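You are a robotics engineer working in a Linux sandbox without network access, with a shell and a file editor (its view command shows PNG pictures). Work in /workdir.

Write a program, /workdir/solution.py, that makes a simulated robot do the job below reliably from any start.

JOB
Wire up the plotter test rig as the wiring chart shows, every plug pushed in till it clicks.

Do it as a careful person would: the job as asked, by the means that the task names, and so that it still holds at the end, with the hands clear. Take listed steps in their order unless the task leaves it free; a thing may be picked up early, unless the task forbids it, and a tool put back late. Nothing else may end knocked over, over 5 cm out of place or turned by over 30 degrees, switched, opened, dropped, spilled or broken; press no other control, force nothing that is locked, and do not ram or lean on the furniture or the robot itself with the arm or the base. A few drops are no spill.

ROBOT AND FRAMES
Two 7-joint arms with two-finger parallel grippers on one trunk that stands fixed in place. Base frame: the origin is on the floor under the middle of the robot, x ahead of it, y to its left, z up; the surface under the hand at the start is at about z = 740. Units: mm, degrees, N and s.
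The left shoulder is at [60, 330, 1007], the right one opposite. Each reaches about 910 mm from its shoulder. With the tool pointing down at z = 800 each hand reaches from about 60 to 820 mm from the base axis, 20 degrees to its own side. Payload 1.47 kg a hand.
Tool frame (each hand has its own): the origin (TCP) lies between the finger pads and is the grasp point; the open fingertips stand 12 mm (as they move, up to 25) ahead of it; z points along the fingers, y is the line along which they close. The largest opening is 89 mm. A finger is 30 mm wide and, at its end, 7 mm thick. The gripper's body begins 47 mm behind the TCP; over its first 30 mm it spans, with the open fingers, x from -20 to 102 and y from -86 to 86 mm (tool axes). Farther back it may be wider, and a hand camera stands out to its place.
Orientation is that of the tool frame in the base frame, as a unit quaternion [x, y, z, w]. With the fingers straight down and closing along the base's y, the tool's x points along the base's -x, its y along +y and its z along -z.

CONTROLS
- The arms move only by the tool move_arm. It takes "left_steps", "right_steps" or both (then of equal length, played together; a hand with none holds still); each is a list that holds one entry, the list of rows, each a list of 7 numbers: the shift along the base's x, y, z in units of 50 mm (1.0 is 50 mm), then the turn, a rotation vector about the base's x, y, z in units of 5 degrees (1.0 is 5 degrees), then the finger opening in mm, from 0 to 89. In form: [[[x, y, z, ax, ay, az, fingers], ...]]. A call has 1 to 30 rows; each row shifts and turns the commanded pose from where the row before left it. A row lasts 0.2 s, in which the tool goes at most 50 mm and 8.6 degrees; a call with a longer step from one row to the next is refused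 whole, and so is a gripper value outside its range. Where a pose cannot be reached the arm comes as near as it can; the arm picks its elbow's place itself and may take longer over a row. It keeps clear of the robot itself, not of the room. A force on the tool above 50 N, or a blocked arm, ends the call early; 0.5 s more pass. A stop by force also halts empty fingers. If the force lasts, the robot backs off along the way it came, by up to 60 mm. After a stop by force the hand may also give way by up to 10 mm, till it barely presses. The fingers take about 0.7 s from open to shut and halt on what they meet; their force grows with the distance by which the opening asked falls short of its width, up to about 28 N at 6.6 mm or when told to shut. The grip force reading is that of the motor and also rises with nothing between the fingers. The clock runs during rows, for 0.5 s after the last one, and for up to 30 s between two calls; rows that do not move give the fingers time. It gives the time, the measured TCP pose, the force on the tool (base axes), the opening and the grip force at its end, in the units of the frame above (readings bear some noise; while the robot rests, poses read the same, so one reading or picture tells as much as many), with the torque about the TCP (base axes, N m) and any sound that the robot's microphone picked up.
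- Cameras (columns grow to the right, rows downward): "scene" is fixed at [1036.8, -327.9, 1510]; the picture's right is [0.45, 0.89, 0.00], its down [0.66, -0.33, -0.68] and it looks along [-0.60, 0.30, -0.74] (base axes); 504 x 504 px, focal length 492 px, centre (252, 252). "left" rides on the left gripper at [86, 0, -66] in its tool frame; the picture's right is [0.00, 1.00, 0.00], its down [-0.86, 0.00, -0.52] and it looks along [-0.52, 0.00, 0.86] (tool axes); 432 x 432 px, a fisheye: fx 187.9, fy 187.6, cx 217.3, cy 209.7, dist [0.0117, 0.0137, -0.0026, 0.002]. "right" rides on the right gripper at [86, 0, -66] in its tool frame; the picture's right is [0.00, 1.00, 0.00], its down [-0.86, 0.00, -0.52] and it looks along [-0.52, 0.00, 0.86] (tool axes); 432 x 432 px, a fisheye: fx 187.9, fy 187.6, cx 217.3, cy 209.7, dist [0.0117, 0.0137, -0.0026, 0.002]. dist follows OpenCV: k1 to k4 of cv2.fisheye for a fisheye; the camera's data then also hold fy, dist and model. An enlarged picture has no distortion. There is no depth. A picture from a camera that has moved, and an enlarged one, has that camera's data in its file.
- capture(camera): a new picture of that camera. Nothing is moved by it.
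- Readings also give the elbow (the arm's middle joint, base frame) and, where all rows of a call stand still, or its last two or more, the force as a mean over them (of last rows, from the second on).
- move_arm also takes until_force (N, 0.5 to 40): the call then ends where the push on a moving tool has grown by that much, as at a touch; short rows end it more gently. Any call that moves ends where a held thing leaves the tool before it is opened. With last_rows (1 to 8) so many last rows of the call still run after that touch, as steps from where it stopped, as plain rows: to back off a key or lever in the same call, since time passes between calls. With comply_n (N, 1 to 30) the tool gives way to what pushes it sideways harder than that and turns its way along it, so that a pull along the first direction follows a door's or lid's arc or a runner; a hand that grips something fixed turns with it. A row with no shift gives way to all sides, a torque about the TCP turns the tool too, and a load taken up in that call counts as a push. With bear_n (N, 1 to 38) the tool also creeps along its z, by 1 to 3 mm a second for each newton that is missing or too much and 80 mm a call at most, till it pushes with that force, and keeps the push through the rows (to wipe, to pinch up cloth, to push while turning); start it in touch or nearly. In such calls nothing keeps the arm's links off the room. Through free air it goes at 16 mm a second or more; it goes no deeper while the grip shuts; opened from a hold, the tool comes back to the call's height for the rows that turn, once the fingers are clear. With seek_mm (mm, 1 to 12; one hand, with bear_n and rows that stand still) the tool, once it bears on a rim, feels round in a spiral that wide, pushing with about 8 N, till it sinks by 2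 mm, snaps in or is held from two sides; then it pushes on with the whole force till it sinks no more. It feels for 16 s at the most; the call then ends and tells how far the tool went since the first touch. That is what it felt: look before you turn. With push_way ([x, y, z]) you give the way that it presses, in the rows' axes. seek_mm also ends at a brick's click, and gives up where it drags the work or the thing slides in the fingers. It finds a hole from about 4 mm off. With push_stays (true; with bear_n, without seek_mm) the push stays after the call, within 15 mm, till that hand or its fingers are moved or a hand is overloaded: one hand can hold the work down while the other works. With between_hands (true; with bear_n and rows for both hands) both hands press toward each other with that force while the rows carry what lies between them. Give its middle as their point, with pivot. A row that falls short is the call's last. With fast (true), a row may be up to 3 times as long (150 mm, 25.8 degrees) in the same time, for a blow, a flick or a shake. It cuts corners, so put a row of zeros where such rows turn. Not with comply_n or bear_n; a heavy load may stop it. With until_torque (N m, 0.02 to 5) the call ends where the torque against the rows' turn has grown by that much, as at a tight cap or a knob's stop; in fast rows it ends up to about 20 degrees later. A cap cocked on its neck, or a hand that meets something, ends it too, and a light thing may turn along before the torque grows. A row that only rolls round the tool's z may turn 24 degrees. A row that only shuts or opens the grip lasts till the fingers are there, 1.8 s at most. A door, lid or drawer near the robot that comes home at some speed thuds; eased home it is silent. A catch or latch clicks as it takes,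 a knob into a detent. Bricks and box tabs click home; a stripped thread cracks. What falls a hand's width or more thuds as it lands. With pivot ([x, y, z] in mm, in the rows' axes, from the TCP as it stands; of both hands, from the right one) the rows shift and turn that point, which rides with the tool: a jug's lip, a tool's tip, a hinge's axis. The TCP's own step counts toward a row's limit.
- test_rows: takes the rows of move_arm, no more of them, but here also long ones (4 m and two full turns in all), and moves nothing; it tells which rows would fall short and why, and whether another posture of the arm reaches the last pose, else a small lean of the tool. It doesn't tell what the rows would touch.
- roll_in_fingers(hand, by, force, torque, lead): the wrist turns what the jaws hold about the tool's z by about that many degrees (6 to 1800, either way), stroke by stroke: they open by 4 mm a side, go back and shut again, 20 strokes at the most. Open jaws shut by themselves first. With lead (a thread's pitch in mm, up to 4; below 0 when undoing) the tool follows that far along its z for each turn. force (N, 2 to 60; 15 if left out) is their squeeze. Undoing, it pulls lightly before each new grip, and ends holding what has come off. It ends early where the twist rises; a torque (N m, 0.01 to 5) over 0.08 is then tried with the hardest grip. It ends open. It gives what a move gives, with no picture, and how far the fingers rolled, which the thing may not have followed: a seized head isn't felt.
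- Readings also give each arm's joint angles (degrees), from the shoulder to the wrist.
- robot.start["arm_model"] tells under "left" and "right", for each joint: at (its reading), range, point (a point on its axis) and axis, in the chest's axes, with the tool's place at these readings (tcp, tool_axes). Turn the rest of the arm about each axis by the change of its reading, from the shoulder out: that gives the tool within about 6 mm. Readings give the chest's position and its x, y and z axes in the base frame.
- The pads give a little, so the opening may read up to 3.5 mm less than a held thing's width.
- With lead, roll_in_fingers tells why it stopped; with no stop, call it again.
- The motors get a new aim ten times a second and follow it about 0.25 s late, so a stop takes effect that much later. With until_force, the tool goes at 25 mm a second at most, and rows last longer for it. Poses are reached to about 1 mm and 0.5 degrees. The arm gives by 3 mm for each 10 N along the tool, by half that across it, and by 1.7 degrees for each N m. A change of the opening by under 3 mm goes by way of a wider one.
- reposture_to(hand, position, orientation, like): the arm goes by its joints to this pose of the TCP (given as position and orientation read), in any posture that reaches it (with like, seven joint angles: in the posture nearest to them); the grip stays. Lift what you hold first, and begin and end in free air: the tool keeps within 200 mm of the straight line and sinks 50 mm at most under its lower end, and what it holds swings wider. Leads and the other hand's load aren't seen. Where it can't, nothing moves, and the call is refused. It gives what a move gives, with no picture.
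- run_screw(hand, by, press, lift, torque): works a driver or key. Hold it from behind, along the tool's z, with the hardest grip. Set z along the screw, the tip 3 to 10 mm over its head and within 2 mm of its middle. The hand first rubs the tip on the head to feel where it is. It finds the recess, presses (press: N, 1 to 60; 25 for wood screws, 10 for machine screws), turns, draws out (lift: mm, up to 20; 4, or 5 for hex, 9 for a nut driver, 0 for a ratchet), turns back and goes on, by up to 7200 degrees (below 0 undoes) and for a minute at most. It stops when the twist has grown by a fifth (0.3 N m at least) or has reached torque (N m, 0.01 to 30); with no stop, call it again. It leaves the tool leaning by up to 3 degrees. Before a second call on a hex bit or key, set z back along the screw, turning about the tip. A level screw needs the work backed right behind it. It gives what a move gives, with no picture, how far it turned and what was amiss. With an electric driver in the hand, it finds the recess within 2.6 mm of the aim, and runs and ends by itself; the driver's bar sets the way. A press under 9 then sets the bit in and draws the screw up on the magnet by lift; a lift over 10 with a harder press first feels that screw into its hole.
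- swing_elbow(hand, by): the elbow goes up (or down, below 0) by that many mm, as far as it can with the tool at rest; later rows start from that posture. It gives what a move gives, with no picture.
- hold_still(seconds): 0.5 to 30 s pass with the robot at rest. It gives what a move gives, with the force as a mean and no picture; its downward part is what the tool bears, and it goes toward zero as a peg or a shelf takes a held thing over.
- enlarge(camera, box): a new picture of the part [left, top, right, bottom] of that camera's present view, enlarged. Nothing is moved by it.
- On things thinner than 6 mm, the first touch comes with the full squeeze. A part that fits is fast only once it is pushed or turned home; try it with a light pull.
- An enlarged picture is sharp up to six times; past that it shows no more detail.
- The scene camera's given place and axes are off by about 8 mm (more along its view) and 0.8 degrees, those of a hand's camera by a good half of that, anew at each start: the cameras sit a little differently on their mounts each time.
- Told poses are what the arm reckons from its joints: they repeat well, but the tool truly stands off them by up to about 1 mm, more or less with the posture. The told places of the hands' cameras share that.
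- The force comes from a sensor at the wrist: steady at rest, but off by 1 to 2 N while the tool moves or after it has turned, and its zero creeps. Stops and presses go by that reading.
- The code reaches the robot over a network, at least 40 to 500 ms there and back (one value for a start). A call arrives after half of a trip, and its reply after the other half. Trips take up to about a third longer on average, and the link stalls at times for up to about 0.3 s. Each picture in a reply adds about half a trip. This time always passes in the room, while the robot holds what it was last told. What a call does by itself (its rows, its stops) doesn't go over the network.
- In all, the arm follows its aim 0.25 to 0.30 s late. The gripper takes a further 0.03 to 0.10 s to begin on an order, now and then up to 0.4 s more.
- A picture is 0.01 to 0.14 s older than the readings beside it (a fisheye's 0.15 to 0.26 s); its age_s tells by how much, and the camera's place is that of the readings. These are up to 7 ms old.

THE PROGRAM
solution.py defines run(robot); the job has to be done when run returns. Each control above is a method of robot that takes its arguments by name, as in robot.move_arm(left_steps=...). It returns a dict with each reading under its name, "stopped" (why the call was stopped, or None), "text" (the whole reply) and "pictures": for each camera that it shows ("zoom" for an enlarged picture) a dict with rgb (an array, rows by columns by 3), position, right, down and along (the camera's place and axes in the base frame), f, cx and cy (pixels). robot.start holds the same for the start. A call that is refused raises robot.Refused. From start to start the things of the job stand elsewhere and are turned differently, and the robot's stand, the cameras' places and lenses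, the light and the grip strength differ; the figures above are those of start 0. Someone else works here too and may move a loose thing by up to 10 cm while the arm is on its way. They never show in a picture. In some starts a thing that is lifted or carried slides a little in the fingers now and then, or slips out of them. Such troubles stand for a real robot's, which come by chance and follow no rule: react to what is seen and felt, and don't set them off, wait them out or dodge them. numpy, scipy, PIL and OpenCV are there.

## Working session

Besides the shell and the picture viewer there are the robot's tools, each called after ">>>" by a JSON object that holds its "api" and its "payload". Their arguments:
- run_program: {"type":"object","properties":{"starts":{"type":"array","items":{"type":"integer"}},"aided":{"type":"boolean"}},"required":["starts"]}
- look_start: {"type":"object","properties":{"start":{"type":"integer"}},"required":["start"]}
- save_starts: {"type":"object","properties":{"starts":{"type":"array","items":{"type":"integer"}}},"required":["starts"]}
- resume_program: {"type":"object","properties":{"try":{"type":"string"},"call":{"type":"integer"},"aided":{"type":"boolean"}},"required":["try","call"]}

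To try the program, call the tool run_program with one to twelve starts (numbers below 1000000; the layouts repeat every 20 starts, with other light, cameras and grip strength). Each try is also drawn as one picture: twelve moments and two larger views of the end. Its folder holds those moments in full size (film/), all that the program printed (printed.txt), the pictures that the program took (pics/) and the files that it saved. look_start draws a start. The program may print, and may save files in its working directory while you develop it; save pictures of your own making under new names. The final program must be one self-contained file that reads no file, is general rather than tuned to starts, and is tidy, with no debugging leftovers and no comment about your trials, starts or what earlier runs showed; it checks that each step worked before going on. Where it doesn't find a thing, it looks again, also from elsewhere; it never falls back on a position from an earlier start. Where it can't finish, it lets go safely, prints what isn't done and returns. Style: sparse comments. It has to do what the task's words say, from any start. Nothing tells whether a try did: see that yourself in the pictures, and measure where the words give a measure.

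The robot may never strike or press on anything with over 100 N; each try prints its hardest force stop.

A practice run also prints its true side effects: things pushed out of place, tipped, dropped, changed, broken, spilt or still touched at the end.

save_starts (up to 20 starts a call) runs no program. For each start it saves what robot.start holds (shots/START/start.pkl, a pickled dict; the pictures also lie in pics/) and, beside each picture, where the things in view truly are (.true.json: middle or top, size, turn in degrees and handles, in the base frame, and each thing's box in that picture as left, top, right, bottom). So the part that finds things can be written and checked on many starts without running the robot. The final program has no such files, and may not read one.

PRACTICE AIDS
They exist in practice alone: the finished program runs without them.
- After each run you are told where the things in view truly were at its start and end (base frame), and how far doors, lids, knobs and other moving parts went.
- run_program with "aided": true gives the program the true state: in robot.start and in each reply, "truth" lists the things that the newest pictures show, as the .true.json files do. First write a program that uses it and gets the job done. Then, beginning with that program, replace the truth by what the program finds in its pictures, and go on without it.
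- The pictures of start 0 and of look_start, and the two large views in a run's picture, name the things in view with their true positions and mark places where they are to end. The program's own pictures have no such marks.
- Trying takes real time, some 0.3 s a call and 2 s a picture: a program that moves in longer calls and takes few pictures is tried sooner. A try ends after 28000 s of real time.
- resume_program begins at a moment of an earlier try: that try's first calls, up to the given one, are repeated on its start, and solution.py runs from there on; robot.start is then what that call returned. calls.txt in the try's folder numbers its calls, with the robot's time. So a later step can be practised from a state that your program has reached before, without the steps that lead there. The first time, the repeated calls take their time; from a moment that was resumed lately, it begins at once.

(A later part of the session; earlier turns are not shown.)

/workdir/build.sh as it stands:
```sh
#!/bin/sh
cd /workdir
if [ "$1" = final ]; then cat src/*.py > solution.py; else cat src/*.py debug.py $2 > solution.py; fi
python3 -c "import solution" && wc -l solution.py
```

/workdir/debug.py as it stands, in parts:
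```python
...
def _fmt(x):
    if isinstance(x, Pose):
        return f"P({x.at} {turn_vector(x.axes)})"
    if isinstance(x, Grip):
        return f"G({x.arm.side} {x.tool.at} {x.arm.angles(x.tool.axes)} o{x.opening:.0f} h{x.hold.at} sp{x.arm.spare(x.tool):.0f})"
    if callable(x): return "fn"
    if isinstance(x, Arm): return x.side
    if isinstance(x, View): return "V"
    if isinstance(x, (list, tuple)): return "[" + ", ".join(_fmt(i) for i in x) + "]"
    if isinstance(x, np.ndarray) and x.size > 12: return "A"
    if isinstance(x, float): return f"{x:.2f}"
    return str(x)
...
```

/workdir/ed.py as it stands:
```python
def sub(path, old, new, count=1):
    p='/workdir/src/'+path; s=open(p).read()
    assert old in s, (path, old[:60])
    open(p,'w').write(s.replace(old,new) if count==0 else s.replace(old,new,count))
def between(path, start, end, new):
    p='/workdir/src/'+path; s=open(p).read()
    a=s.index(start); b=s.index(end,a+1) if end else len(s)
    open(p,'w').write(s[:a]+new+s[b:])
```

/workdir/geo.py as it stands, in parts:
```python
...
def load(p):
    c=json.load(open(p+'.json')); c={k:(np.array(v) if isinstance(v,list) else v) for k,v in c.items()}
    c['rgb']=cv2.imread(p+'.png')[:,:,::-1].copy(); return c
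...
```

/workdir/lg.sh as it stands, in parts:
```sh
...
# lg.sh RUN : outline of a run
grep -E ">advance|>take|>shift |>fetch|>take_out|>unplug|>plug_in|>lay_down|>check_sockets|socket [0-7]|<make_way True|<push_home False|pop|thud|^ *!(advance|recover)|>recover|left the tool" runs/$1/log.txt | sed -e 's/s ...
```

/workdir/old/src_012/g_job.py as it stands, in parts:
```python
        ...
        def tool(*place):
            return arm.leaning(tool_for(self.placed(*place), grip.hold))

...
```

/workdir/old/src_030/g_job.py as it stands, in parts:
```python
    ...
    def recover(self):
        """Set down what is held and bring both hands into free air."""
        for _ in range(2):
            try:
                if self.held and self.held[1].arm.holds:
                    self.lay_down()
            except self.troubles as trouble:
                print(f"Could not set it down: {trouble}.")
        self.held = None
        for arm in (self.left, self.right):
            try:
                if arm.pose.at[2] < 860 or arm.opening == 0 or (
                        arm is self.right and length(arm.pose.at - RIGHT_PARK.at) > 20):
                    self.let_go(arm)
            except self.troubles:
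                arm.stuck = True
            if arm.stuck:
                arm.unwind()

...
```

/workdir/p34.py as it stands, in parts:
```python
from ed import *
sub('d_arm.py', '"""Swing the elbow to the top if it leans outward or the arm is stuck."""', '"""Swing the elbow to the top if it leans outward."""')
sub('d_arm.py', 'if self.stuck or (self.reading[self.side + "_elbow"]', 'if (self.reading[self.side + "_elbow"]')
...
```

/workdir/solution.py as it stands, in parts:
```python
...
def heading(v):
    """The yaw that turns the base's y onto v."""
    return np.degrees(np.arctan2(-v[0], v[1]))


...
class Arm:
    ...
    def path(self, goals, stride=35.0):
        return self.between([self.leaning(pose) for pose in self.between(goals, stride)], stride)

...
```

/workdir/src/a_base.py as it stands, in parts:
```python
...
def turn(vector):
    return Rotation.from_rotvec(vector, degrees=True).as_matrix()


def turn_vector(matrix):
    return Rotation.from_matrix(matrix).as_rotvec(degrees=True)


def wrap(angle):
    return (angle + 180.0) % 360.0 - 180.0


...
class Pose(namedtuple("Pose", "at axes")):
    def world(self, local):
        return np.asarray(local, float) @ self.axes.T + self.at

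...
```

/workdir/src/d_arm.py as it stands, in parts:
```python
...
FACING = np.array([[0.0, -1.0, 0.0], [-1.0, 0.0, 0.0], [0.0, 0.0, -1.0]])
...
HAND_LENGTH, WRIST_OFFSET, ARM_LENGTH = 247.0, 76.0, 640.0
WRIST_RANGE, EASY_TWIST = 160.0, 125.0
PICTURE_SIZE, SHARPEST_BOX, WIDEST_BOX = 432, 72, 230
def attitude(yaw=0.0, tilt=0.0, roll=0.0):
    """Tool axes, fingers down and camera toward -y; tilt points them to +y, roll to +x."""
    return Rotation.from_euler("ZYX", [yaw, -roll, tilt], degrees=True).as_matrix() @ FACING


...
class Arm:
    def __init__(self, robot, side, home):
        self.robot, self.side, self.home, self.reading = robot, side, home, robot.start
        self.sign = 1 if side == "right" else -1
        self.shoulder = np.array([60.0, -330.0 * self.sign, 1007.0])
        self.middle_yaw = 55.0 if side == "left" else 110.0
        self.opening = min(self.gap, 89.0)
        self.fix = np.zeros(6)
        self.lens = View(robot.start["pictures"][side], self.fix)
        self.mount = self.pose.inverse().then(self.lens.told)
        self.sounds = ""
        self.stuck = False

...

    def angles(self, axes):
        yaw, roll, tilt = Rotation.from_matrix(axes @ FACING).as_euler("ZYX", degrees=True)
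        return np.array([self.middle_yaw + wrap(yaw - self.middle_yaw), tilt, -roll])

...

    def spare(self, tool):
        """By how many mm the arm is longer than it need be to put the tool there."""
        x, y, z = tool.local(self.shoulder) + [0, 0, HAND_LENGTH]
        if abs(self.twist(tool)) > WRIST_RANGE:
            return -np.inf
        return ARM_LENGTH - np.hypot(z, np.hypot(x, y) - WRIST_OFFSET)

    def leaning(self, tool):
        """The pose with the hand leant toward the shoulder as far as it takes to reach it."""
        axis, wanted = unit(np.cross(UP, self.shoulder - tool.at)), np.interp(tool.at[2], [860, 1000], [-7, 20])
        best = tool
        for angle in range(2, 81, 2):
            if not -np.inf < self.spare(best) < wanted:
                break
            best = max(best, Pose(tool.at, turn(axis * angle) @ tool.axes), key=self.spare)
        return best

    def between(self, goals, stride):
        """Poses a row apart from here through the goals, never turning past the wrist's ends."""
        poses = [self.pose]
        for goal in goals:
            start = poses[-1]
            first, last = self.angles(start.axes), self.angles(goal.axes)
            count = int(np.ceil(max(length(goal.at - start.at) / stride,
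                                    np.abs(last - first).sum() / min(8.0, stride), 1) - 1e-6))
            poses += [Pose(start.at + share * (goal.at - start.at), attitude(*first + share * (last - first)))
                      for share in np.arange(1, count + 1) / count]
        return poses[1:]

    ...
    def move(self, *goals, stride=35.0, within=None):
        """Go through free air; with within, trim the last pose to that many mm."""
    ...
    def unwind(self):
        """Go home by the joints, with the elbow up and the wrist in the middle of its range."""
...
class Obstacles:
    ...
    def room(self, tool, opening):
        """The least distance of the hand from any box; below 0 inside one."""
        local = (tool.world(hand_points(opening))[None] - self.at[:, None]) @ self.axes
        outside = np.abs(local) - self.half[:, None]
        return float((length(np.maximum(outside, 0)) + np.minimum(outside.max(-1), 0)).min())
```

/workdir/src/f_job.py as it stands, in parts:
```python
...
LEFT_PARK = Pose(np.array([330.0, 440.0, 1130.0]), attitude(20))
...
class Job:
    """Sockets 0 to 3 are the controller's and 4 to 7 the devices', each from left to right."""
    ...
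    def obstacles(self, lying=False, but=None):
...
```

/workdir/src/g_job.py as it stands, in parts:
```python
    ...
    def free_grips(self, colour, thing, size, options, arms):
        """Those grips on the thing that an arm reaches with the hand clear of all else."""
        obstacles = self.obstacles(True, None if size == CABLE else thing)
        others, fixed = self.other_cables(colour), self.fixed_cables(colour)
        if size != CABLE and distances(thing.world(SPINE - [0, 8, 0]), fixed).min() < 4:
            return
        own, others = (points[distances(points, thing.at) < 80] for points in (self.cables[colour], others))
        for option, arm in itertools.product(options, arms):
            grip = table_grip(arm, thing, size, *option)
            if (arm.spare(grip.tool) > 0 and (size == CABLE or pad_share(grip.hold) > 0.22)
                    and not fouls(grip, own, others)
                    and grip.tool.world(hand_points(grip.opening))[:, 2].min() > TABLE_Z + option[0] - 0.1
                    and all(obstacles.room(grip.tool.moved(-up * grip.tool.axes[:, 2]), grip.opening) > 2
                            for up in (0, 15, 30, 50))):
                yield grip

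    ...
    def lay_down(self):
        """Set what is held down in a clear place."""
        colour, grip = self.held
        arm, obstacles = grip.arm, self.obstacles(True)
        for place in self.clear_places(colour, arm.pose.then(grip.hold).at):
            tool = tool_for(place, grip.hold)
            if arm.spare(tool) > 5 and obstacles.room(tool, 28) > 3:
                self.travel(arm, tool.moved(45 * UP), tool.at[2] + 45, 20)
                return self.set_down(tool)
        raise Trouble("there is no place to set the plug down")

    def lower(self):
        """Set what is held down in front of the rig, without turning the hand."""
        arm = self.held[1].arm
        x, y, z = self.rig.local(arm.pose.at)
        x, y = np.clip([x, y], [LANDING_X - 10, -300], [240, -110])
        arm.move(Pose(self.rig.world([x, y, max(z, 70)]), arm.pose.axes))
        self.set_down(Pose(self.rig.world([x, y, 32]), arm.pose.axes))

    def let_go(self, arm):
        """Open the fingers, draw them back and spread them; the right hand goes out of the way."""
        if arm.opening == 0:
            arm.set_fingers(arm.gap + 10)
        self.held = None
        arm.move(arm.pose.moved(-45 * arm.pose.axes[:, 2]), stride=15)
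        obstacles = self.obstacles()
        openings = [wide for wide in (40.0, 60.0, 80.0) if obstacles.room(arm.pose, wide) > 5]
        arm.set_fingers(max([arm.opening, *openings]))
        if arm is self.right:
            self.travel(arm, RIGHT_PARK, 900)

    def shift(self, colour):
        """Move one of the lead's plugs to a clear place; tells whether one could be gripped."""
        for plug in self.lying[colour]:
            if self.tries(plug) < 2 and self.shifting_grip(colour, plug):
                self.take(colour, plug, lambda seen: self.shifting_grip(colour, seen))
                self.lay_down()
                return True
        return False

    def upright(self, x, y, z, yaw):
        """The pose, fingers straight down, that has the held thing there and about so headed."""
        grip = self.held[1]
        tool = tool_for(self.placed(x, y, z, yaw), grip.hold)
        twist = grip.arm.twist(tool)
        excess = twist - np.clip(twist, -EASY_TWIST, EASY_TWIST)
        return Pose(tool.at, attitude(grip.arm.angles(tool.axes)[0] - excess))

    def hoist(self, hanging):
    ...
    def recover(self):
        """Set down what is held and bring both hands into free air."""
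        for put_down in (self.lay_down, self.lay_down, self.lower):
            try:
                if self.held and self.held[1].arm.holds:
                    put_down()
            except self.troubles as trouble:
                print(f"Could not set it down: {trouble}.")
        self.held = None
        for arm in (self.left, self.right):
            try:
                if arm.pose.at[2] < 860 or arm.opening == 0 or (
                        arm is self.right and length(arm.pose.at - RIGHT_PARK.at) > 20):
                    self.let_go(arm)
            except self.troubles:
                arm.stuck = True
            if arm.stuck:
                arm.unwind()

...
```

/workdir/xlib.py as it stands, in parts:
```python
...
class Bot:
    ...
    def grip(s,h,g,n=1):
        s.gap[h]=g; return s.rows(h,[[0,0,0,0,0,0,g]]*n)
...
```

View /workdir/runs/039_start204/film.png

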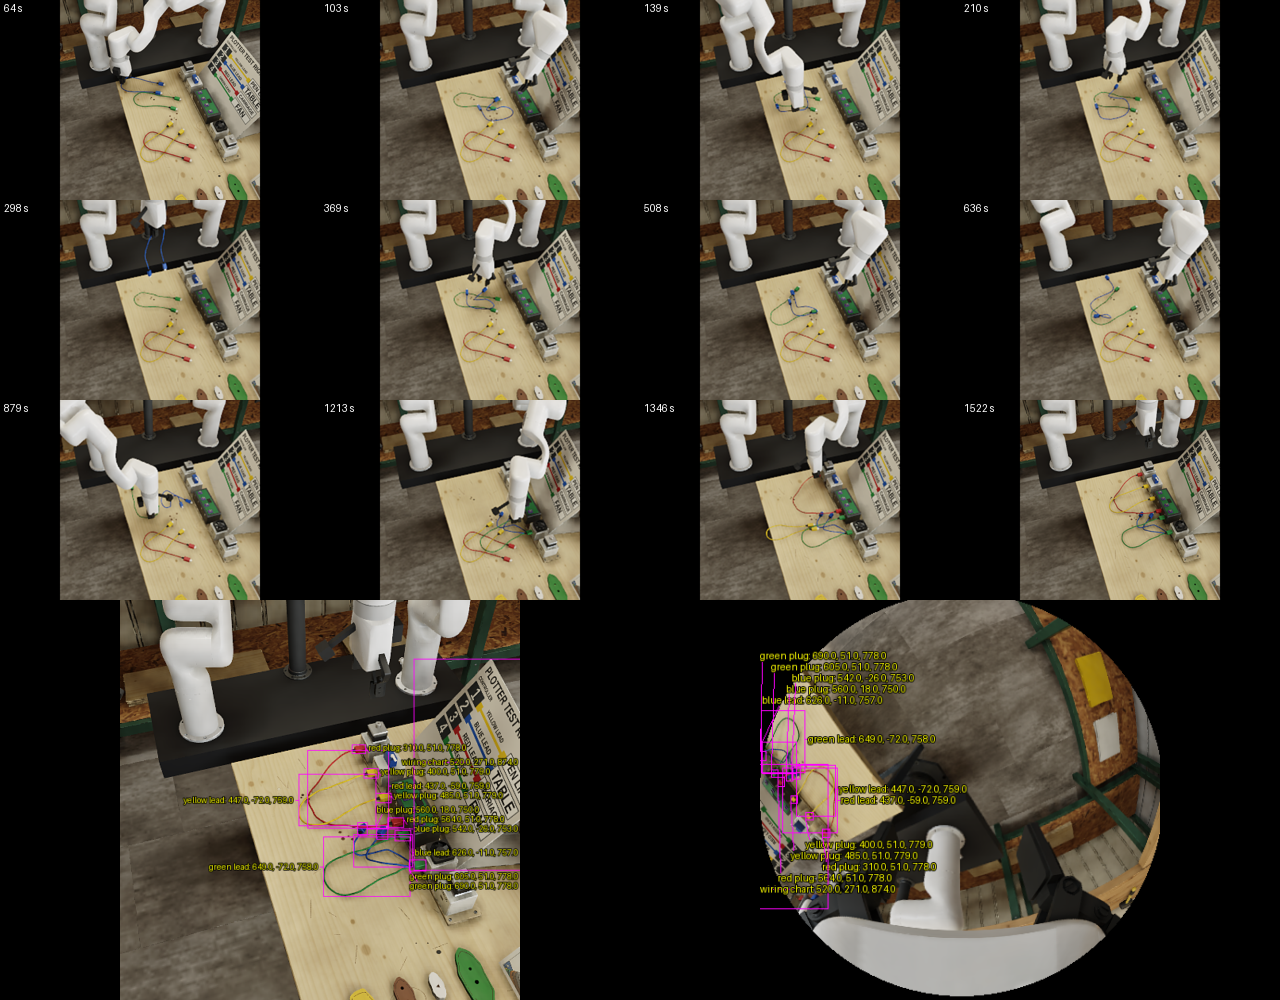

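```bash
cd /workdir && python3 - <<'EOF'
import pickle,glob
s=pickle.load(open(sorted(glob.glob('shots/*/start.pkl'))[0],'rb'))
m=s['arm_model']['left']
print(m.keys() if isinstance(m,dict) else type(m))
for j in (m['joints'] if 'joints' in m else m): print(j if isinstance(j,str) else (j['range'],j['point']))
EOF
ls runs/039_start204/film runs/036_start204/film | head -40; for r in 032 033 034; do cat runs/${r}_start204/printed.txt | head -12 | cut -c1-220; done; grep -n "def heading" -A4 src/a_base.py; grep -n "CABLE_LENGTH" src/*.py | head -2
```

```text
dict_keys(['at', 'range', 'point', 'axis', 'slides', 'tcp', 'tool_axes'])
at
range
point
axis
slides
tcp
tool_axes
runs/036_start204/film:
00_64s.png
01_71s.png
02_71s.png
03_77s.png
04_77s.png
05_85s.png
06_85s.png
07_91s.png
08_91s.png
09_96s.png
10_96s.png
11_96s.png

runs/039_start204/film:
00_64s.png
01_103s.png
02_139s.png
03_210s.png
04_298s.png
05_369s.png
06_508s.png
07_636s.png
08_879s.png
09_1213s.png
10_1346s.png
11_1522s.png
seated [0, 1, 2, 3, 4, 5, 6, 7] t 590
{'stopped': None, 'left_position': [282.7, -164.3, 1061.8], 'left_orientation': [0.777, 0.63, 0.0, 0.0], 'left_contact_force': [-0.1, 0.1, -0.3], 'left_moment': [-0.02, 0.01, -0.02], 'left_finger_gap': 3.3, 'left_grasp_f
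clock: 71.4
left_position: [282.7, -164.3, 1061.8]
left_orientation: [0.777, 0.63, 0.0, 0.0]
left_contact_force: [-0.1, 0.1, -0.3]
left_moment: [-0.02, 0.01, -0.02]
left_finger_gap: 3.3
left_grasp_force: 21.2
left_joint angles: [25.3, 83.3, 132.5, 79.1, -91.0, 132.8, -175.2]
left_elbow: [303.0, 172.1, 1075.9]
left hand out of reach, approached as far as the arm can: row 29 (row 29: joint 7 at its end (1 is at the shoulder); short by 0.0 mm and 4.0 degrees)
right_position: [330.0, -540.2, 1079.7]
{'stopped': None, 'left_position': [283.8, -164.6, 1061.6], 'left_orientation': [0.777, 0.63, 0.0, 0.0], 'left_contact_force': [0.0, 0.2, -0.3], 'left_moment': [-0.02, 0.0, -0.02], 'left_finger_gap': 3.3, 'left_grasp_for
clock: 73.2
left_position: [283.8, -164.6, 1061.6]
left_orientation: [0.777, 0.63, 0.0, 0.0]
left_contact_force: [0.0, 0.2, -0.3]
left_moment: [-0.02, 0.0, -0.02]
left_finger_gap: 3.3
left_grasp_force: 21.2
left_joint angles: [25.3, 83.3, 132.4, 78.9, -91.0, 132.8, -175.4]
left_elbow: [303.0, 172.1, 1075.9]
left hand out of reach, approached as far as the arm can: row 1 (row 1: joint 7 at its end (1 is at the shoulder); short by 0.0 mm and 8.0 degrees)
right_position: [330.0, -540.2, 1079.7]
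46:def heading(v):
47-    """The yaw that turns the base's y onto v."""
48-    return np.degrees(np.arctan2(-v[0], v[1]))
49-
50-
src/cc_cable.py:5:CABLE_WIDTH, CABLE_LENGTH, DROOP = 4.5, 425.0, 90.0
src/g_job.py:188:            cost += 1e4 * (distances(places, boot_of(self.seat(socket))) > CABLE_LENGTH - 90)
```

```bash
cd /workdir && grep -v "enlarge\|fits\|close_look\|checked_plugs" runs/039_start204/log.txt | grep "^ *>fetch\|^ *>shift\b\|^ *>take \|^ *>hoist\|^  *!advance\|^ *>lay_down\|>plug_in\|>take_out\|>advance\|>unplug" | sed 's/^ *//' | cut -c1-90 | tr '\n' ' ' | sed 's/>advance/\n/g' | cut -c1-260 | head -40
```

```text
 [blue] !advance the left arm did not get there (it fell short) 
 [blue] >fetch [blue] >hoist [352.81] 
 [blue] >take [blue, P([ 281.9 -121.   746.7] [  0.    0.  154.4]), fn] !advance the blue plug was lying on its side >lay_down [] >lay_down [] 
 [blue] >take [blue, P([328.8 -84.6 746.8] [ 0.   0.  43.4]), fn] !advance the blue plug was lying on its side >lay_down [] 
 [blue] >take [blue, P([ 343.2 -124.8  745.5] [ 0.   0.  54.2]), fn] !advance the blue plug was lying on its side >lay_down [] 
 [blue] >fetch [blue] >hoist [309.32] 
 [blue] >take [blue, P([352.3 -66.5 749.2] [ 0.   0.  50.9]), fn] !advance the blue plug was lying on its side >lay_down [] 
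 [blue] >take [blue, P([364.8 -49.8 749.3] [ 0.   0.  33.8]), fn] !advance the fingers closed to 18 mm, not 16 
 [blue] >fetch [blue] !advance the fingers closed to 16 mm, not 4 
 [blue] >fetch [blue] !advance the fingers closed to 16 mm, not 4 
 [blue] >fetch [blue] >hoist [354.02] 
 [blue] >take [blue, P([ 365.5 -122.1  747.6] [ 0.   0.  92.7]), fn] !advance the fingers closed to 20 mm, not 16 
 [blue] >fetch [blue] !advance the fingers closed to 0 mm, not 4 
 [blue] >fetch [blue] >hoist [379.10] 
 [blue] >take [blue, P([ 252.2 -113.1  746.2] [ 0.   0.  99.5]), fn] !advance the fingers closed to 18 mm, not 16 
 [blue] >fetch [blue] >hoist [241.65] 
 [blue] >fetch [blue] >hoist [355.16] 
 [blue] >take [blue, P([ 424.6 -176.7  748.2] [  0.    0.  120.6]), fn] !advance the fingers closed to 20 mm, not 16 
 [blue] >fetch [blue] !advance the fingers closed to 16 mm, not 4 
 [blue] >fetch [blue] >hoist [316.14] 
 [green] >fetch [green] >hoist [253.59] 
 [green] >take [green, P([ 311.6 -117.4  745.5] [ 0.   0.  92.6]), fn] >plug_in [3] >unplug [3, 6] >plug_in [6] 
 [green] >take [green, P([ 364.9 -180.   745.9] [ 0.   0.  98.3]), fn] >plug_in [3] !advance the plug does not go in >lay_down [] 
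 [green] >shift [green] >take_out [6] >unplug [6, 6] >lay_down [] 
 [green] >fetch [green] >hoist [243.40] 
 [green] >take [green, P([ 288.4 -178.2  745.7] [ 0.   0.  99.3]), fn] >plug_in [3] >unplug [3, 6] >plug_in [6] 
 [green] >take [green, P([ 377.  -198.8  746. ] [  0.    0.  102.6]), fn] >plug_in [3] 
 [red] >fetch [red] >hoist [241.08] 
 [red] >take [red, P([ 272.1 -180.3  745.2] [ 0.   0.  98.4]), fn] >plug_in [2] 
 [red] >take [red, P([ 293.6 -218.4  745.1] [  0.    0.  105.4]), fn] >plug_in [4] 
 [yellow] >fetch [yellow] >hoist [264.52] 
 [yellow] >take [yellow, P([ 276.1 -151.4  746.3] [ 0.   0.  93.3]), fn] >plug_in [0] 
 [yellow] >take [yellow, P([ 344.  -236.   746.3] [  0.   0. 105.]), fn] >plug_in [5] 
```

```bash
cd /workdir && for r in 032 037; do echo == $r; grep -n "hover\|>hoist\|close_on" -A1 runs/${r}_start204/log.txt | head -12 | cut -c1-170; done; grep -h "joint angles" runs/033_start204/printed.txt runs/034_start204/printed.txt | grep -v "^{" | grep left | head; python3 - <<'EOF'
import pickle,glob,json,os
s=pickle.load(open(sorted(glob.glob('shots/*/start.pkl'))[0],'rb'))
print(s['arm_model']['left']['range'])
import numpy as np
import solution as S
fs=sorted(glob.glob('runs/031_start204/pics/*left*.json')+glob.glob('runs/031_start204/pics/*zoom*.json'))
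print(len(fs), [os.path.basename(f) for f in fs[:60]])
EOF
```

```text
== 032
57:          >hover [blue, G(left [ 248.3 -249.8  764.7] [-110.7    0.    -0. ] o32 h[-0.   0.  22.4] sp106)]
58-            #49 t58 l n18 [249.3, -249.9, 834.9] F [0.6, 0.0, 0.2] g 40.5     el [155, 139, 1215]
--
60:          >close_on [blue, G(left [ 248.3 -249.8  764.7] [-110.7    0.    -0. ] o32 h[-0.   0.  22.4] sp106), 1]
61-            #52 t61 l n3 [248.9, -250.2, 785.2] F [0.6, -0.4, 0.2] g 32.4     el [157, 124, 1199]
--
66:          >hoist [240.77]
67-            #57 t73 l n30 [278.2, -167.8, 1061.0] F [-0.2, -0.6, -0.6] g 3.3     el [112, 224, 1280]
--
107:        >hover [blue, G(left [ 305.  -114.5  766.7] [97.  0. -0.] o28 h[-11.    0.   20.2] sp208)]
108-          #79 t106 l n17 [305.4, -114.7, 836.1] F [0.3, 0.1, -0.2] g 39.6     el [137, 217, 1271]
--
== 037
31:        >hover [blue, G(left [ 237.8 -243.9  764.7] [51.6  0.  -0. ] o32 h[-0.   0.  22.4] sp115)]
32-          #16 t66 l n13 [238.0, -244.3, 836.2] F [0.1, -0.4, 0.7] g 40.5     el [124, 137, 1225]
--
34:        >close_on [blue, G(left [ 237.8 -243.9  764.7] [51.6  0.  -0. ] o32 h[-0.   0.  22.4] sp115), 1]
35-          #19 t69 l n3 [237.4, -243.3, 785.4] F [0.1, -0.4, 0.0] g 32.4     el [130, 121, 1207]
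--
40:        >hoist [240.82]
41-          #24 t80 l n30 [278.6, -167.1, 1062.0] F [0.4, -0.3, -0.5] g 3.6     el [102, 220, 1281]
left_joint angles: [25.3, 83.3, 132.5, 79.1, -91.0, 132.8, -175.2]
left_joint angles: [25.3, 83.3, 132.4, 78.9, -91.0, 132.8, -175.4]
[[-175.0, 175.0], [-116.0, 118.0], [-175.0, 175.0], [-3.0, 181.0], [-175.0, 175.0], [-95.0, 178.0], [-175.0, 175.0]]
154 ['000_left.json', '006_left.json', '010_left.json', '013_zoom.json', '017_zoom.json', '020_zoom.json', '024_zoom.json', '027_zoom.json', '031_zoom.json', '034_zoom.json', '037_zoom.json', '039_zoom.json', '042_zoom.json', '046_zoom.json', '047_zoom.json', '048_zoom.json', '049_zoom.json', '050_zoom.json', '051_zoom.json', '054_zoom.json', '056_zoom.json', '060_zoom.json', '081_zoom.json', '082_zoom.json', '083_zoom.json', '084_zoom.json', '085_zoom.json', '086_zoom.json', '088_zoom.json', '091_zoom.json', '095_zoom.json', '097_zoom.json', '108_zoom.json', '126_zoom.json', '136_zoom.json', '137_zoom.json', '138_zoom.json', '139_zoom.json', '140_zoom.json', '141_zoom.json', '143_zoom.json', '147_zoom.json', '149_zoom.json', '160_zoom.json', '171_zoom.json', '172_zoom.json', '173_zoom.json', '174_zoom.json', '175_zoom.json', '176_zoom.json', '178_zoom.json', '180_zoom.json', '185_zoom.json', '203_zoom.json', '204_zoom.json', '205_zoom.json', '206_zoom.json', '208_zoom.json', '209_zoom.json', '211_zoom.json']
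```

```bash
cd /workdir && python3 - <<'EOF'
import json,numpy as np
import solution as S
for n in ('054_zoom','056_zoom','060_zoom','081_zoom'):
    d=json.load(open(f'runs/031_start204/pics/{n}.json'))
    r=np.array(d['right']); print(n, np.round(d['position']), r.round(2), np.round(d['along'],2), 'yaw', S.heading(r)-90)
EOF
sed -n 44,56p runs/031_start204/calls.txt
```

```text
054_zoom [ 544.   -6. 1072.] [-1.  0. -0.] [ 0.  0. -1.] yaw -0.44116878342285304
056_zoom [ 544.   -6. 1072.] [-1.  0. -0.] [ 0.  0. -1.] yaw -0.44116878342285304
060_zoom [ 170. -196.  900.] [ 0.6  0.8 -0. ] [ 0.4 -0.3 -0.9] yaw -124.77704703704666
081_zoom [ 546.   -6. 1072.] [-1. -0.  0.] [-0.  0. -1.] yaw 0.02864788736923174
44 48.5 s enlarge
45 51.0 s move_arm
46 51.2 s enlarge
47 52.4 s move_arm
48 52.6 s enlarge
49 58.3 s move_arm
50 59.2 s move_arm
51 59.4 s enlarge
52 60.9 s move_arm
53 62.5 s move_arm
54 63.8 s move_arm
55 71.4 s move_arm
56 73.2 s move_arm
```

```bash
cd /workdir && grep -n "\.angles(\|middle_yaw" src/*.py debug.py && cat > p36.py <<'EOF'
from ed import *
between('g_job.py', '    def lower(self):', '    def let_go(self, arm):', '')
sub('g_job.py', 'for put_down in (self.lay_down, self.lay_down, self.lower):', 'for _ in range(2):')
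sub('g_job.py', '                    put_down()', '                    self.lay_down()')
sub('d_arm.py', '''        self.middle_yaw = 55.0 if side == "left" else 110.0
''', '')
between('d_arm.py', '    def angles(self, axes):', '    def spare(self, tool):', '''    def middle_yaw(self, place):
        """The yaw that has the wrist in the middle of its range there."""
        return heading(place - self.shoulder) + 180

    def angles(self, tool):
        yaw, roll, tilt = Rotation.from_matrix(tool.axes @ FACING).as_euler("ZYX", degrees=True)
        middle = self.middle_yaw(tool.at)
        return np.array([middle + wrap(yaw - middle), tilt, -roll])

    def twist(self, tool):
        return self.angles(tool)[0] - self.middle_yaw(tool.at)

''')
sub('d_arm.py', 'first, last = self.angles(start.axes), self.angles(goal.axes)', 'first, last = self.angles(start), self.angles(goal)')
sub('g_job.py', '''        twist = grip.arm.twist(tool)
        excess = twist - np.clip(twist, -EASY_TWIST, EASY_TWIST)
        return Pose(tool.at, attitude(grip.arm.angles(tool.axes)[0] - excess))
''', '''        twist = np.clip(grip.arm.twist(tool), -EASY_TWIST, EASY_TWIST)
        return Pose(tool.at, attitude(grip.arm.middle_yaw(tool.at) + twist))
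''')
EOF
python3 p36.py && sed -i 's/x.arm.angles(x.tool.axes)/x.arm.angles(x.tool)/' debug.py && cat > e10.py <<'EOF'

def _exp(robot):
    job = Job(robot)
    job.rig = Pose(np.array([544., 64, 740]), np.eye(3))
    job.right.unwind(); job.left.unwind()
    for arm in (job.left, job.right):
        if arm is job.right:
            job.left.move(LEFT_PARK)
        for y in (-250, -135, -20, 60):
            for yaw, tilt, roll in ((0, 0, 52), (90, -50, 0), (90, 50, 0)):
                ax = attitude(yaw + 0, tilt, roll)
                if ax[0, 2] < 0: continue
                poses = [Pose(np.array([x, y, 790.]), ax) for x in range(480, 230, -10)]
                first = Pose(np.array([480., y, 900.]), attitude(yaw))
                poses = [first] + poses
                steps = [np.concatenate([b.at - a.at, turn_vector(b.axes @ a.axes.T)]) for a, b in zip([arm.pose, *poses], poses)]
                rows = [[*map(float, s / np.repeat([50, 5], 3)), 30.0] for s in steps]
                r = robot.test_rows(**{arm.side + "_steps": [rows]})
                import re
                m = re.search(r"rows? (\d+)", r["text"])
                k = int(m.group(1)) - 1 if m else None
                print(arm.side, y, (yaw, tilt, roll), None if k is None else (poses[k].at[0], poses[k].world([0, 0, -HAND_LENGTH]).round()), r["text"][:170].replace("\n", " ") if y == -135 or k is not None and y == 60 else "")
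_run = _exp
EOF
./build.sh dev e10.py
```

```text
src/d_arm.py:34:        self.middle_yaw = 55.0 if side == "left" else 110.0
src/d_arm.py:57:        return np.array([self.middle_yaw + wrap(yaw - self.middle_yaw), tilt, -roll])
src/d_arm.py:60:        return self.angles(tool.axes)[0] - heading(tool.at - self.shoulder) - 180
src/d_arm.py:84:            first, last = self.angles(start.axes), self.angles(goal.axes)
src/g_job.py:246:        return Pose(tool.at, attitude(grip.arm.angles(tool.axes)[0] - excess))
debug.py:14:        return f"G({x.arm.side} {x.tool.at} {x.arm.angles(x.tool.axes)} o{x.opening:.0f} h{x.hold.at} sp{x.arm.spare(x.tool):.0f})"
1574 solution.py
```

>>> {"api": "run_program", "payload": {"starts": [204], "aided": true}}

```text
start 204: the program ran to its end; ended at 13 s after 19 calls; force stops 0; side effects: none; picture: runs/040_start204/film.png
truly, at the start (base frame, mm): yellow lead middle [666.0, -185.0, 744.0]; yellow plug middle [576.0, -94.0, 747.0], turned 28.0 degrees; yellow plug middle [632.0, -59.0, 747.0], turned 30.0 degrees; blue lead middle [286.0, -174.0, 743.0]; blue plug middle [320.0, -49.0, 746.0], turned -30.0 degrees; blue plug middle [377.0, -82.0, 746.0], turned -30.0 degrees; red lead middle [662.0, -160.0, 744.0]; red plug middle [714.0, -41.0, 746.0], turned -39.0 degrees; red plug middle [767.0, -84.0, 746.0], turned -38.0 degrees; green lead middle [402.0, -136.0, 743.0]; green plug middle [437.0, -9.0, 746.0], turned -36.0 degrees; green plug middle [491.0, -48.0, 746.0], turned -36.0 degrees; wiring chart middle [530.0, 245.0, 873.0], turned 1.0 degrees
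truly, at the end (base frame, mm): yellow lead middle [666.0, -185.0, 744.0]; yellow plug middle [576.0, -94.0, 747.0], turned 28.0 degrees; yellow plug middle [632.0, -59.0, 747.0], turned 30.0 degrees; blue lead middle [286.0, -174.0, 743.0]; blue plug middle [320.0, -49.0, 746.0], turned -30.0 degrees; blue plug middle [377.0, -82.0, 746.0], turned -30.0 degrees; red lead middle [662.0, -160.0, 744.0]; red plug middle [714.0, -41.0, 746.0], turned -39.0 degrees; red plug middle [767.0, -84.0, 746.0], turned -38.0 degrees; green lead middle [402.0, -136.0, 743.0]; green plug middle [437.0, -9.0, 746.0], turned -36.0 degrees; green plug middle [491.0, -48.0, 746.0], turned -36.0 degrees; hand granulator crank middle [700.0, 527.0, 988.0], turned to 0.0 degrees (shut 0.0, open 360.0); wiring chart middle [530.0, 245.0, 873.0], turned 1.0 degrees
truly, parts that move: hand granulator crank turns from 0 (shut) to 360 (open) degrees: 0 at the start, 0 to 0 on the way, 0 at the end
left -250 (0, 0, 52) (np.float64(480.0), array([ 480., -250., 1147.])) 
left -250 (90, -50, 0) (np.float64(480.0), array([ 480., -250., 1147.])) 
left -135 (0, 0, 52) None every row is in reach
left -135 (90, -50, 0) None every row is in reach
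left -20 (0, 0, 52) None 
left -20 (90, -50, 0) None 
left 60 (0, 0, 52) None 
left 60 (90, -50, 0) None 
right -250 (0, 0, 52) (np.float64(360.0), array([ 165., -250.,  942.])) 
right -250 (90, -50, 0) (np.float64(320.0), array([ 131., -250.,  949.])) 
right -135 (0, 0, 52) None every row is in reach
right -135 (90, -50, 0) None every row is in reach
right -20 (0, 0, 52) (np.float64(350.0), array([155., -20., 942.])) 
right -20 (90, -50, 0) None 
right 60 (0, 0, 52) (np.float64(380.0), array([185.,  60., 942.])) right hand would fall short: row 12, 13, 14, 15, 16, 17, 18, 19, 20, 21, 22, 23, 24, 25, 26 (row 12: the arm would meet the robot's body; short by 10.0 mm and 0.0 degrees
right 60 (90, -50, 0) None 
seated [] t 12
```

```bash
cd /workdir && python3 - <<'EOF'
import numpy as np, solution as S
ax=S.turn([-96,96.4,-47]); print(ax.round(2))
p=S.Pose(np.array([285.2,-128.1,803.6]),ax); print(p.world([0,0,-247]))
ax=S.turn([-135.7,52.5,-17.6]); print(ax.round(2)); p=S.Pose(np.array([285.2,-128.1,803.6]),ax); print(p.world([0,0,-247]))
from scipy.spatial.transform import Rotation as R
print(R.from_matrix(ax@S.FACING).as_euler("ZYX",degrees=True))
EOF
grep -n "#76 " -A8 runs/039_start204/log.txt | cut -c1-160; grep -n "lay_down" -A4 runs/039_start204/log.txt | grep "set_down \[\|#" | head -20 | cut -c1-160
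```

```text
[[-0.  -0.6  0.8]
 [-1.   0.  -0. ]
 [-0.  -0.8 -0.6]]
[  90.5 -127.4  955.6]
[[ 0.7 -0.5  0.4]
 [-0.7 -0.6  0.4]
 [ 0.  -0.6 -0.8]]
[ 186.1 -234.6 1003.2]
[ 47.9 -36.1  -0.5]
138:          #76 t193 l n3 [284.9, -128.7, 800.7] F [0.1, 0.1, -0.2] g 23.1     el [133, 129, 1214]
139-          !let_go the left arm did not get there (it fell short)
140-        !set_down the left arm did not get there (it fell short)
141-      !lower the left arm did not get there (it fell short)
142-    >let_go [left]
143-      #77 t194 l n3 [284.9, -128.7, 800.7] F [0.2, 0.1, -0.1] g 23.1     el [133, 129, 1214]
144-      !let_go the left arm did not get there (it fell short)
145-    #78 reposture_to 
146-  >advance [blue]
123-      #68 t185 l n27 [285.1, -128.2, 803.7] F [0.5, 0.2, 0.0] g 13.2     el [132, 131, 1216]
124-      >set_down [P([ 283.1 -135.7  758.6] [-96.   96.4 -47. ])]
125-        #69 t186 l n9 [285.2, -128.1, 803.6] F [0.5, 0.2, -0.3] g 13.2     el [132, 131, 1216]
129-      #70 t187 l n10 [285.2, -128.1, 803.6] F [0.5, 0.3, -0.2] g 13.2     el [132, 131, 1216]
132-      #71 t188 l n1 [285.1, -127.6, 809.8] F [0.2, 0.1, -0.3] g 13.2     el [132, 133, 1218]
133-      >set_down [P([ 285.2 -128.1  771.7] [-135.7   52.5  -17.6])]
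134-        #72 t189 l n2 [284.7, -128.9, 799.5] F [0.2, 0.1, -0.1] g 13.2     el [133, 129, 1214]
194-      #100 t221 l n13 [339.3, -112.9, 803.6] F [0.1, 0.0, -0.2] g 13.2     el [283, 180, 1135]
195-      >set_down [P([ 339.  -111.9  758.6] [ 96.  -96.4 -47. ])]
196-        #101 t222 l n3 [339.2, -111.9, 778.1] F [-0.1, 0.1, -0.3] g 13.2     el [287, 176, 1122]
197-        #102 t224 l n6 [339.3, -112.2, 766.6] F [-0.2, -0.2, 0.6] g 13.2 ['until_force'] stopped in row 5 (left hand): the force on the tool changed by as m
251-      #130 swing_elbow ([353.0, -130.8, 793.1], [185.0, 192.0, 1239.0], None, 13.2)
252-      #131 t259 l n15 [335.7, -124.0, 805.5] F [0.0, 0.0, -0.6] g 13.2     el [305, 198, 1114]
253-      >set_down [P([ 335.7 -123.9  760.8] [ 96.  -96.4 -47. ])]
254-        #132 t260 l n3 [335.5, -123.6, 780.5] F [-0.2, 0.0, -0.1] g 13.2     el [307, 196, 1105]
357-      #191 t343 l n14 [343.6, -64.9, 804.2] F [0.1, 0.3, 0.0] g 13.2     el [130, 206, 1269]
358-      >set_down [P([343.4 -63.9 758.6] [-96.   96.4 -47. ])]
359-        #192 t345 l n3 [343.9, -63.3, 777.8] F [0.1, 0.5, -0.4] g 13.2     el [141, 190, 1257]
360-        #193 t346 l n6 [343.6, -63.6, 766.6] F [-0.1, 0.2, 0.8] g 13.2 ['until_force'] stopped in row 5 (left hand): the force on the tool changed by as muc
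1200-      #648 t1018 l n5 [544.8, -15.8, 810.7] F [0.0, 0.6, -0.3] g 15.9     el [203, 171, 1214]
```

```bash
cd /workdir && cat > p37.py <<'EOF'
from ed import *
sub('d_arm.py', 'WRIST_RANGE, EASY_TWIST = 160.0, 125.0', 'WRIST_RANGE, EASY_TWIST, BODY_FRONT = 160.0, 125.0, 190.0')
sub('d_arm.py', '''    def leaning(self, tool):''', '''    def reaches(self, tool, spare=0.0):
        """Whether the arm is long enough, with its wrist clear of the robot's body."""
        return self.spare(tool) > spare and tool.world([0, 0, -HAND_LENGTH])[0] > BODY_FRONT

    def leaning(self, tool):''')
sub('g_job.py', 'if (arm.spare(grip.tool) > 0 and (size', 'if (arm.reaches(grip.tool) and (size')
sub('g_job.py', 'if arm.spare(tool) > 5 and obstacles.room(tool, 28) > 3:', 'if arm.reaches(tool, 5) and obstacles.room(tool, 28) > 3:')
EOF
python3 p37.py && diff -r old/src_030 src; ./build.sh dev
python3 - <<'EOF'
import pickle,glob,numpy as np, solution as S
class R: pass
r=R(); r.start=pickle.load(open(sorted(glob.glob('/workdir/shots/*/start.pkl'))[0],'rb')); r.Refused=KeyError
j=S.Job(r)
for arm in (j.left,j.right):
    print(arm.side, arm.angles(arm.pose), arm.twist(arm.pose), arm.reading[arm.side+'_joint angles'][-1], arm.angles(arm.home), arm.twist(arm.home))
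print(j.left.angles(S.LEFT_PARK), j.left.twist(S.LEFT_PARK))
a=j.left
for yaw in (-124.8,-125.3,-140,170,178):
    p=S.Pose(np.array([248,-250,765.]),S.attitude(yaw)); print(yaw,a.angles(p),a.twist(p),a.spare(p))
EOF
```

```text
diff -r old/src_030/d_arm.py src/d_arm.py
7c7,8
< HAND_LENGTH, WRIST_OFFSET, ARM_LENGTH, WRIST_RANGE = 247.0, 76.0, 640.0, 160.0
---
> HAND_LENGTH, WRIST_OFFSET, ARM_LENGTH = 247.0, 76.0, 640.0
> WRIST_RANGE, EASY_TWIST, BODY_FRONT = 160.0, 125.0, 190.0
33d33
<         self.middle_yaw = 55.0 if side == "left" else 110.0
54,56c54,61
<     def angles(self, axes):
<         yaw, roll, tilt = Rotation.from_matrix(axes @ FACING).as_euler("ZYX", degrees=True)
<         return np.array([self.middle_yaw + wrap(yaw - self.middle_yaw), tilt, -roll])
---
>     def middle_yaw(self, place):
>         """The yaw that has the wrist in the middle of its range there."""
>         return heading(place - self.shoulder) + 180
> 
>     def angles(self, tool):
>         yaw, roll, tilt = Rotation.from_matrix(tool.axes @ FACING).as_euler("ZYX", degrees=True)
>         middle = self.middle_yaw(tool.at)
>         return np.array([middle + wrap(yaw - middle), tilt, -roll])
59c64
<         return self.angles(tool.axes)[0] - heading(tool.at - self.shoulder) - 180
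---
>         return self.angles(tool)[0] - self.middle_yaw(tool.at)
67a73,76
>     def reaches(self, tool, spare=0.0):
>         """Whether the arm is long enough, with its wrist clear of the robot's body."""
>         return self.spare(tool) > spare and tool.world([0, 0, -HAND_LENGTH])[0] > BODY_FRONT
> 
83c92
<             first, last = self.angles(start.axes), self.angles(goal.axes)
---
>             first, last = self.angles(start), self.angles(goal)
diff -r old/src_030/g_job.py src/g_job.py
109c109
<             if (arm.spare(grip.tool) > 0 and (size == CABLE or pad_share(grip.hold) > 0.22)
---
>             if (arm.reaches(grip.tool) and (size == CABLE or pad_share(grip.hold) > 0.22)
206c206
<             if arm.spare(tool) > 5 and obstacles.room(tool, 28) > 3:
---
>             if arm.reaches(tool, 5) and obstacles.room(tool, 28) > 3:
233c233
<         """The pose, fingers straight down, that has the held thing about there and so headed."""
---
>         """The pose, fingers straight down, that has the held thing there and about so headed."""
236c236,237
<         return Pose(tool.at, attitude(grip.arm.angles(tool.axes)[0]))
---
>         twist = np.clip(grip.arm.twist(tool), -EASY_TWIST, EASY_TWIST)
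>         return Pose(tool.at, attitude(grip.arm.middle_yaw(tool.at) + twist))
1555 solution.py
left [-90.   0.  -0.] -144.17745651862555 -142.8 [ 0.  0. -0.] -49.028263666485145
right [269.9   0.1  -0. ] 160.47829606392392 -138.3 [60.  0. -0.] 7.874983651098205
[20.  0. -0.] -92.16634582208246
-124.8 [-124.8    0.    -0. ] -142.7594760904741 106.26845257921502
-125.3 [-125.3    0.    -0. ] -143.25947609047415 106.26845257921514
-140 [-140.    0.   -0.] -157.95947609047414 106.26845257921514
170 [170.   0.  -0.] 152.04052390952586 106.26845257921502
178 [178.   0.  -0.] 160.04052390952586 -inf
```

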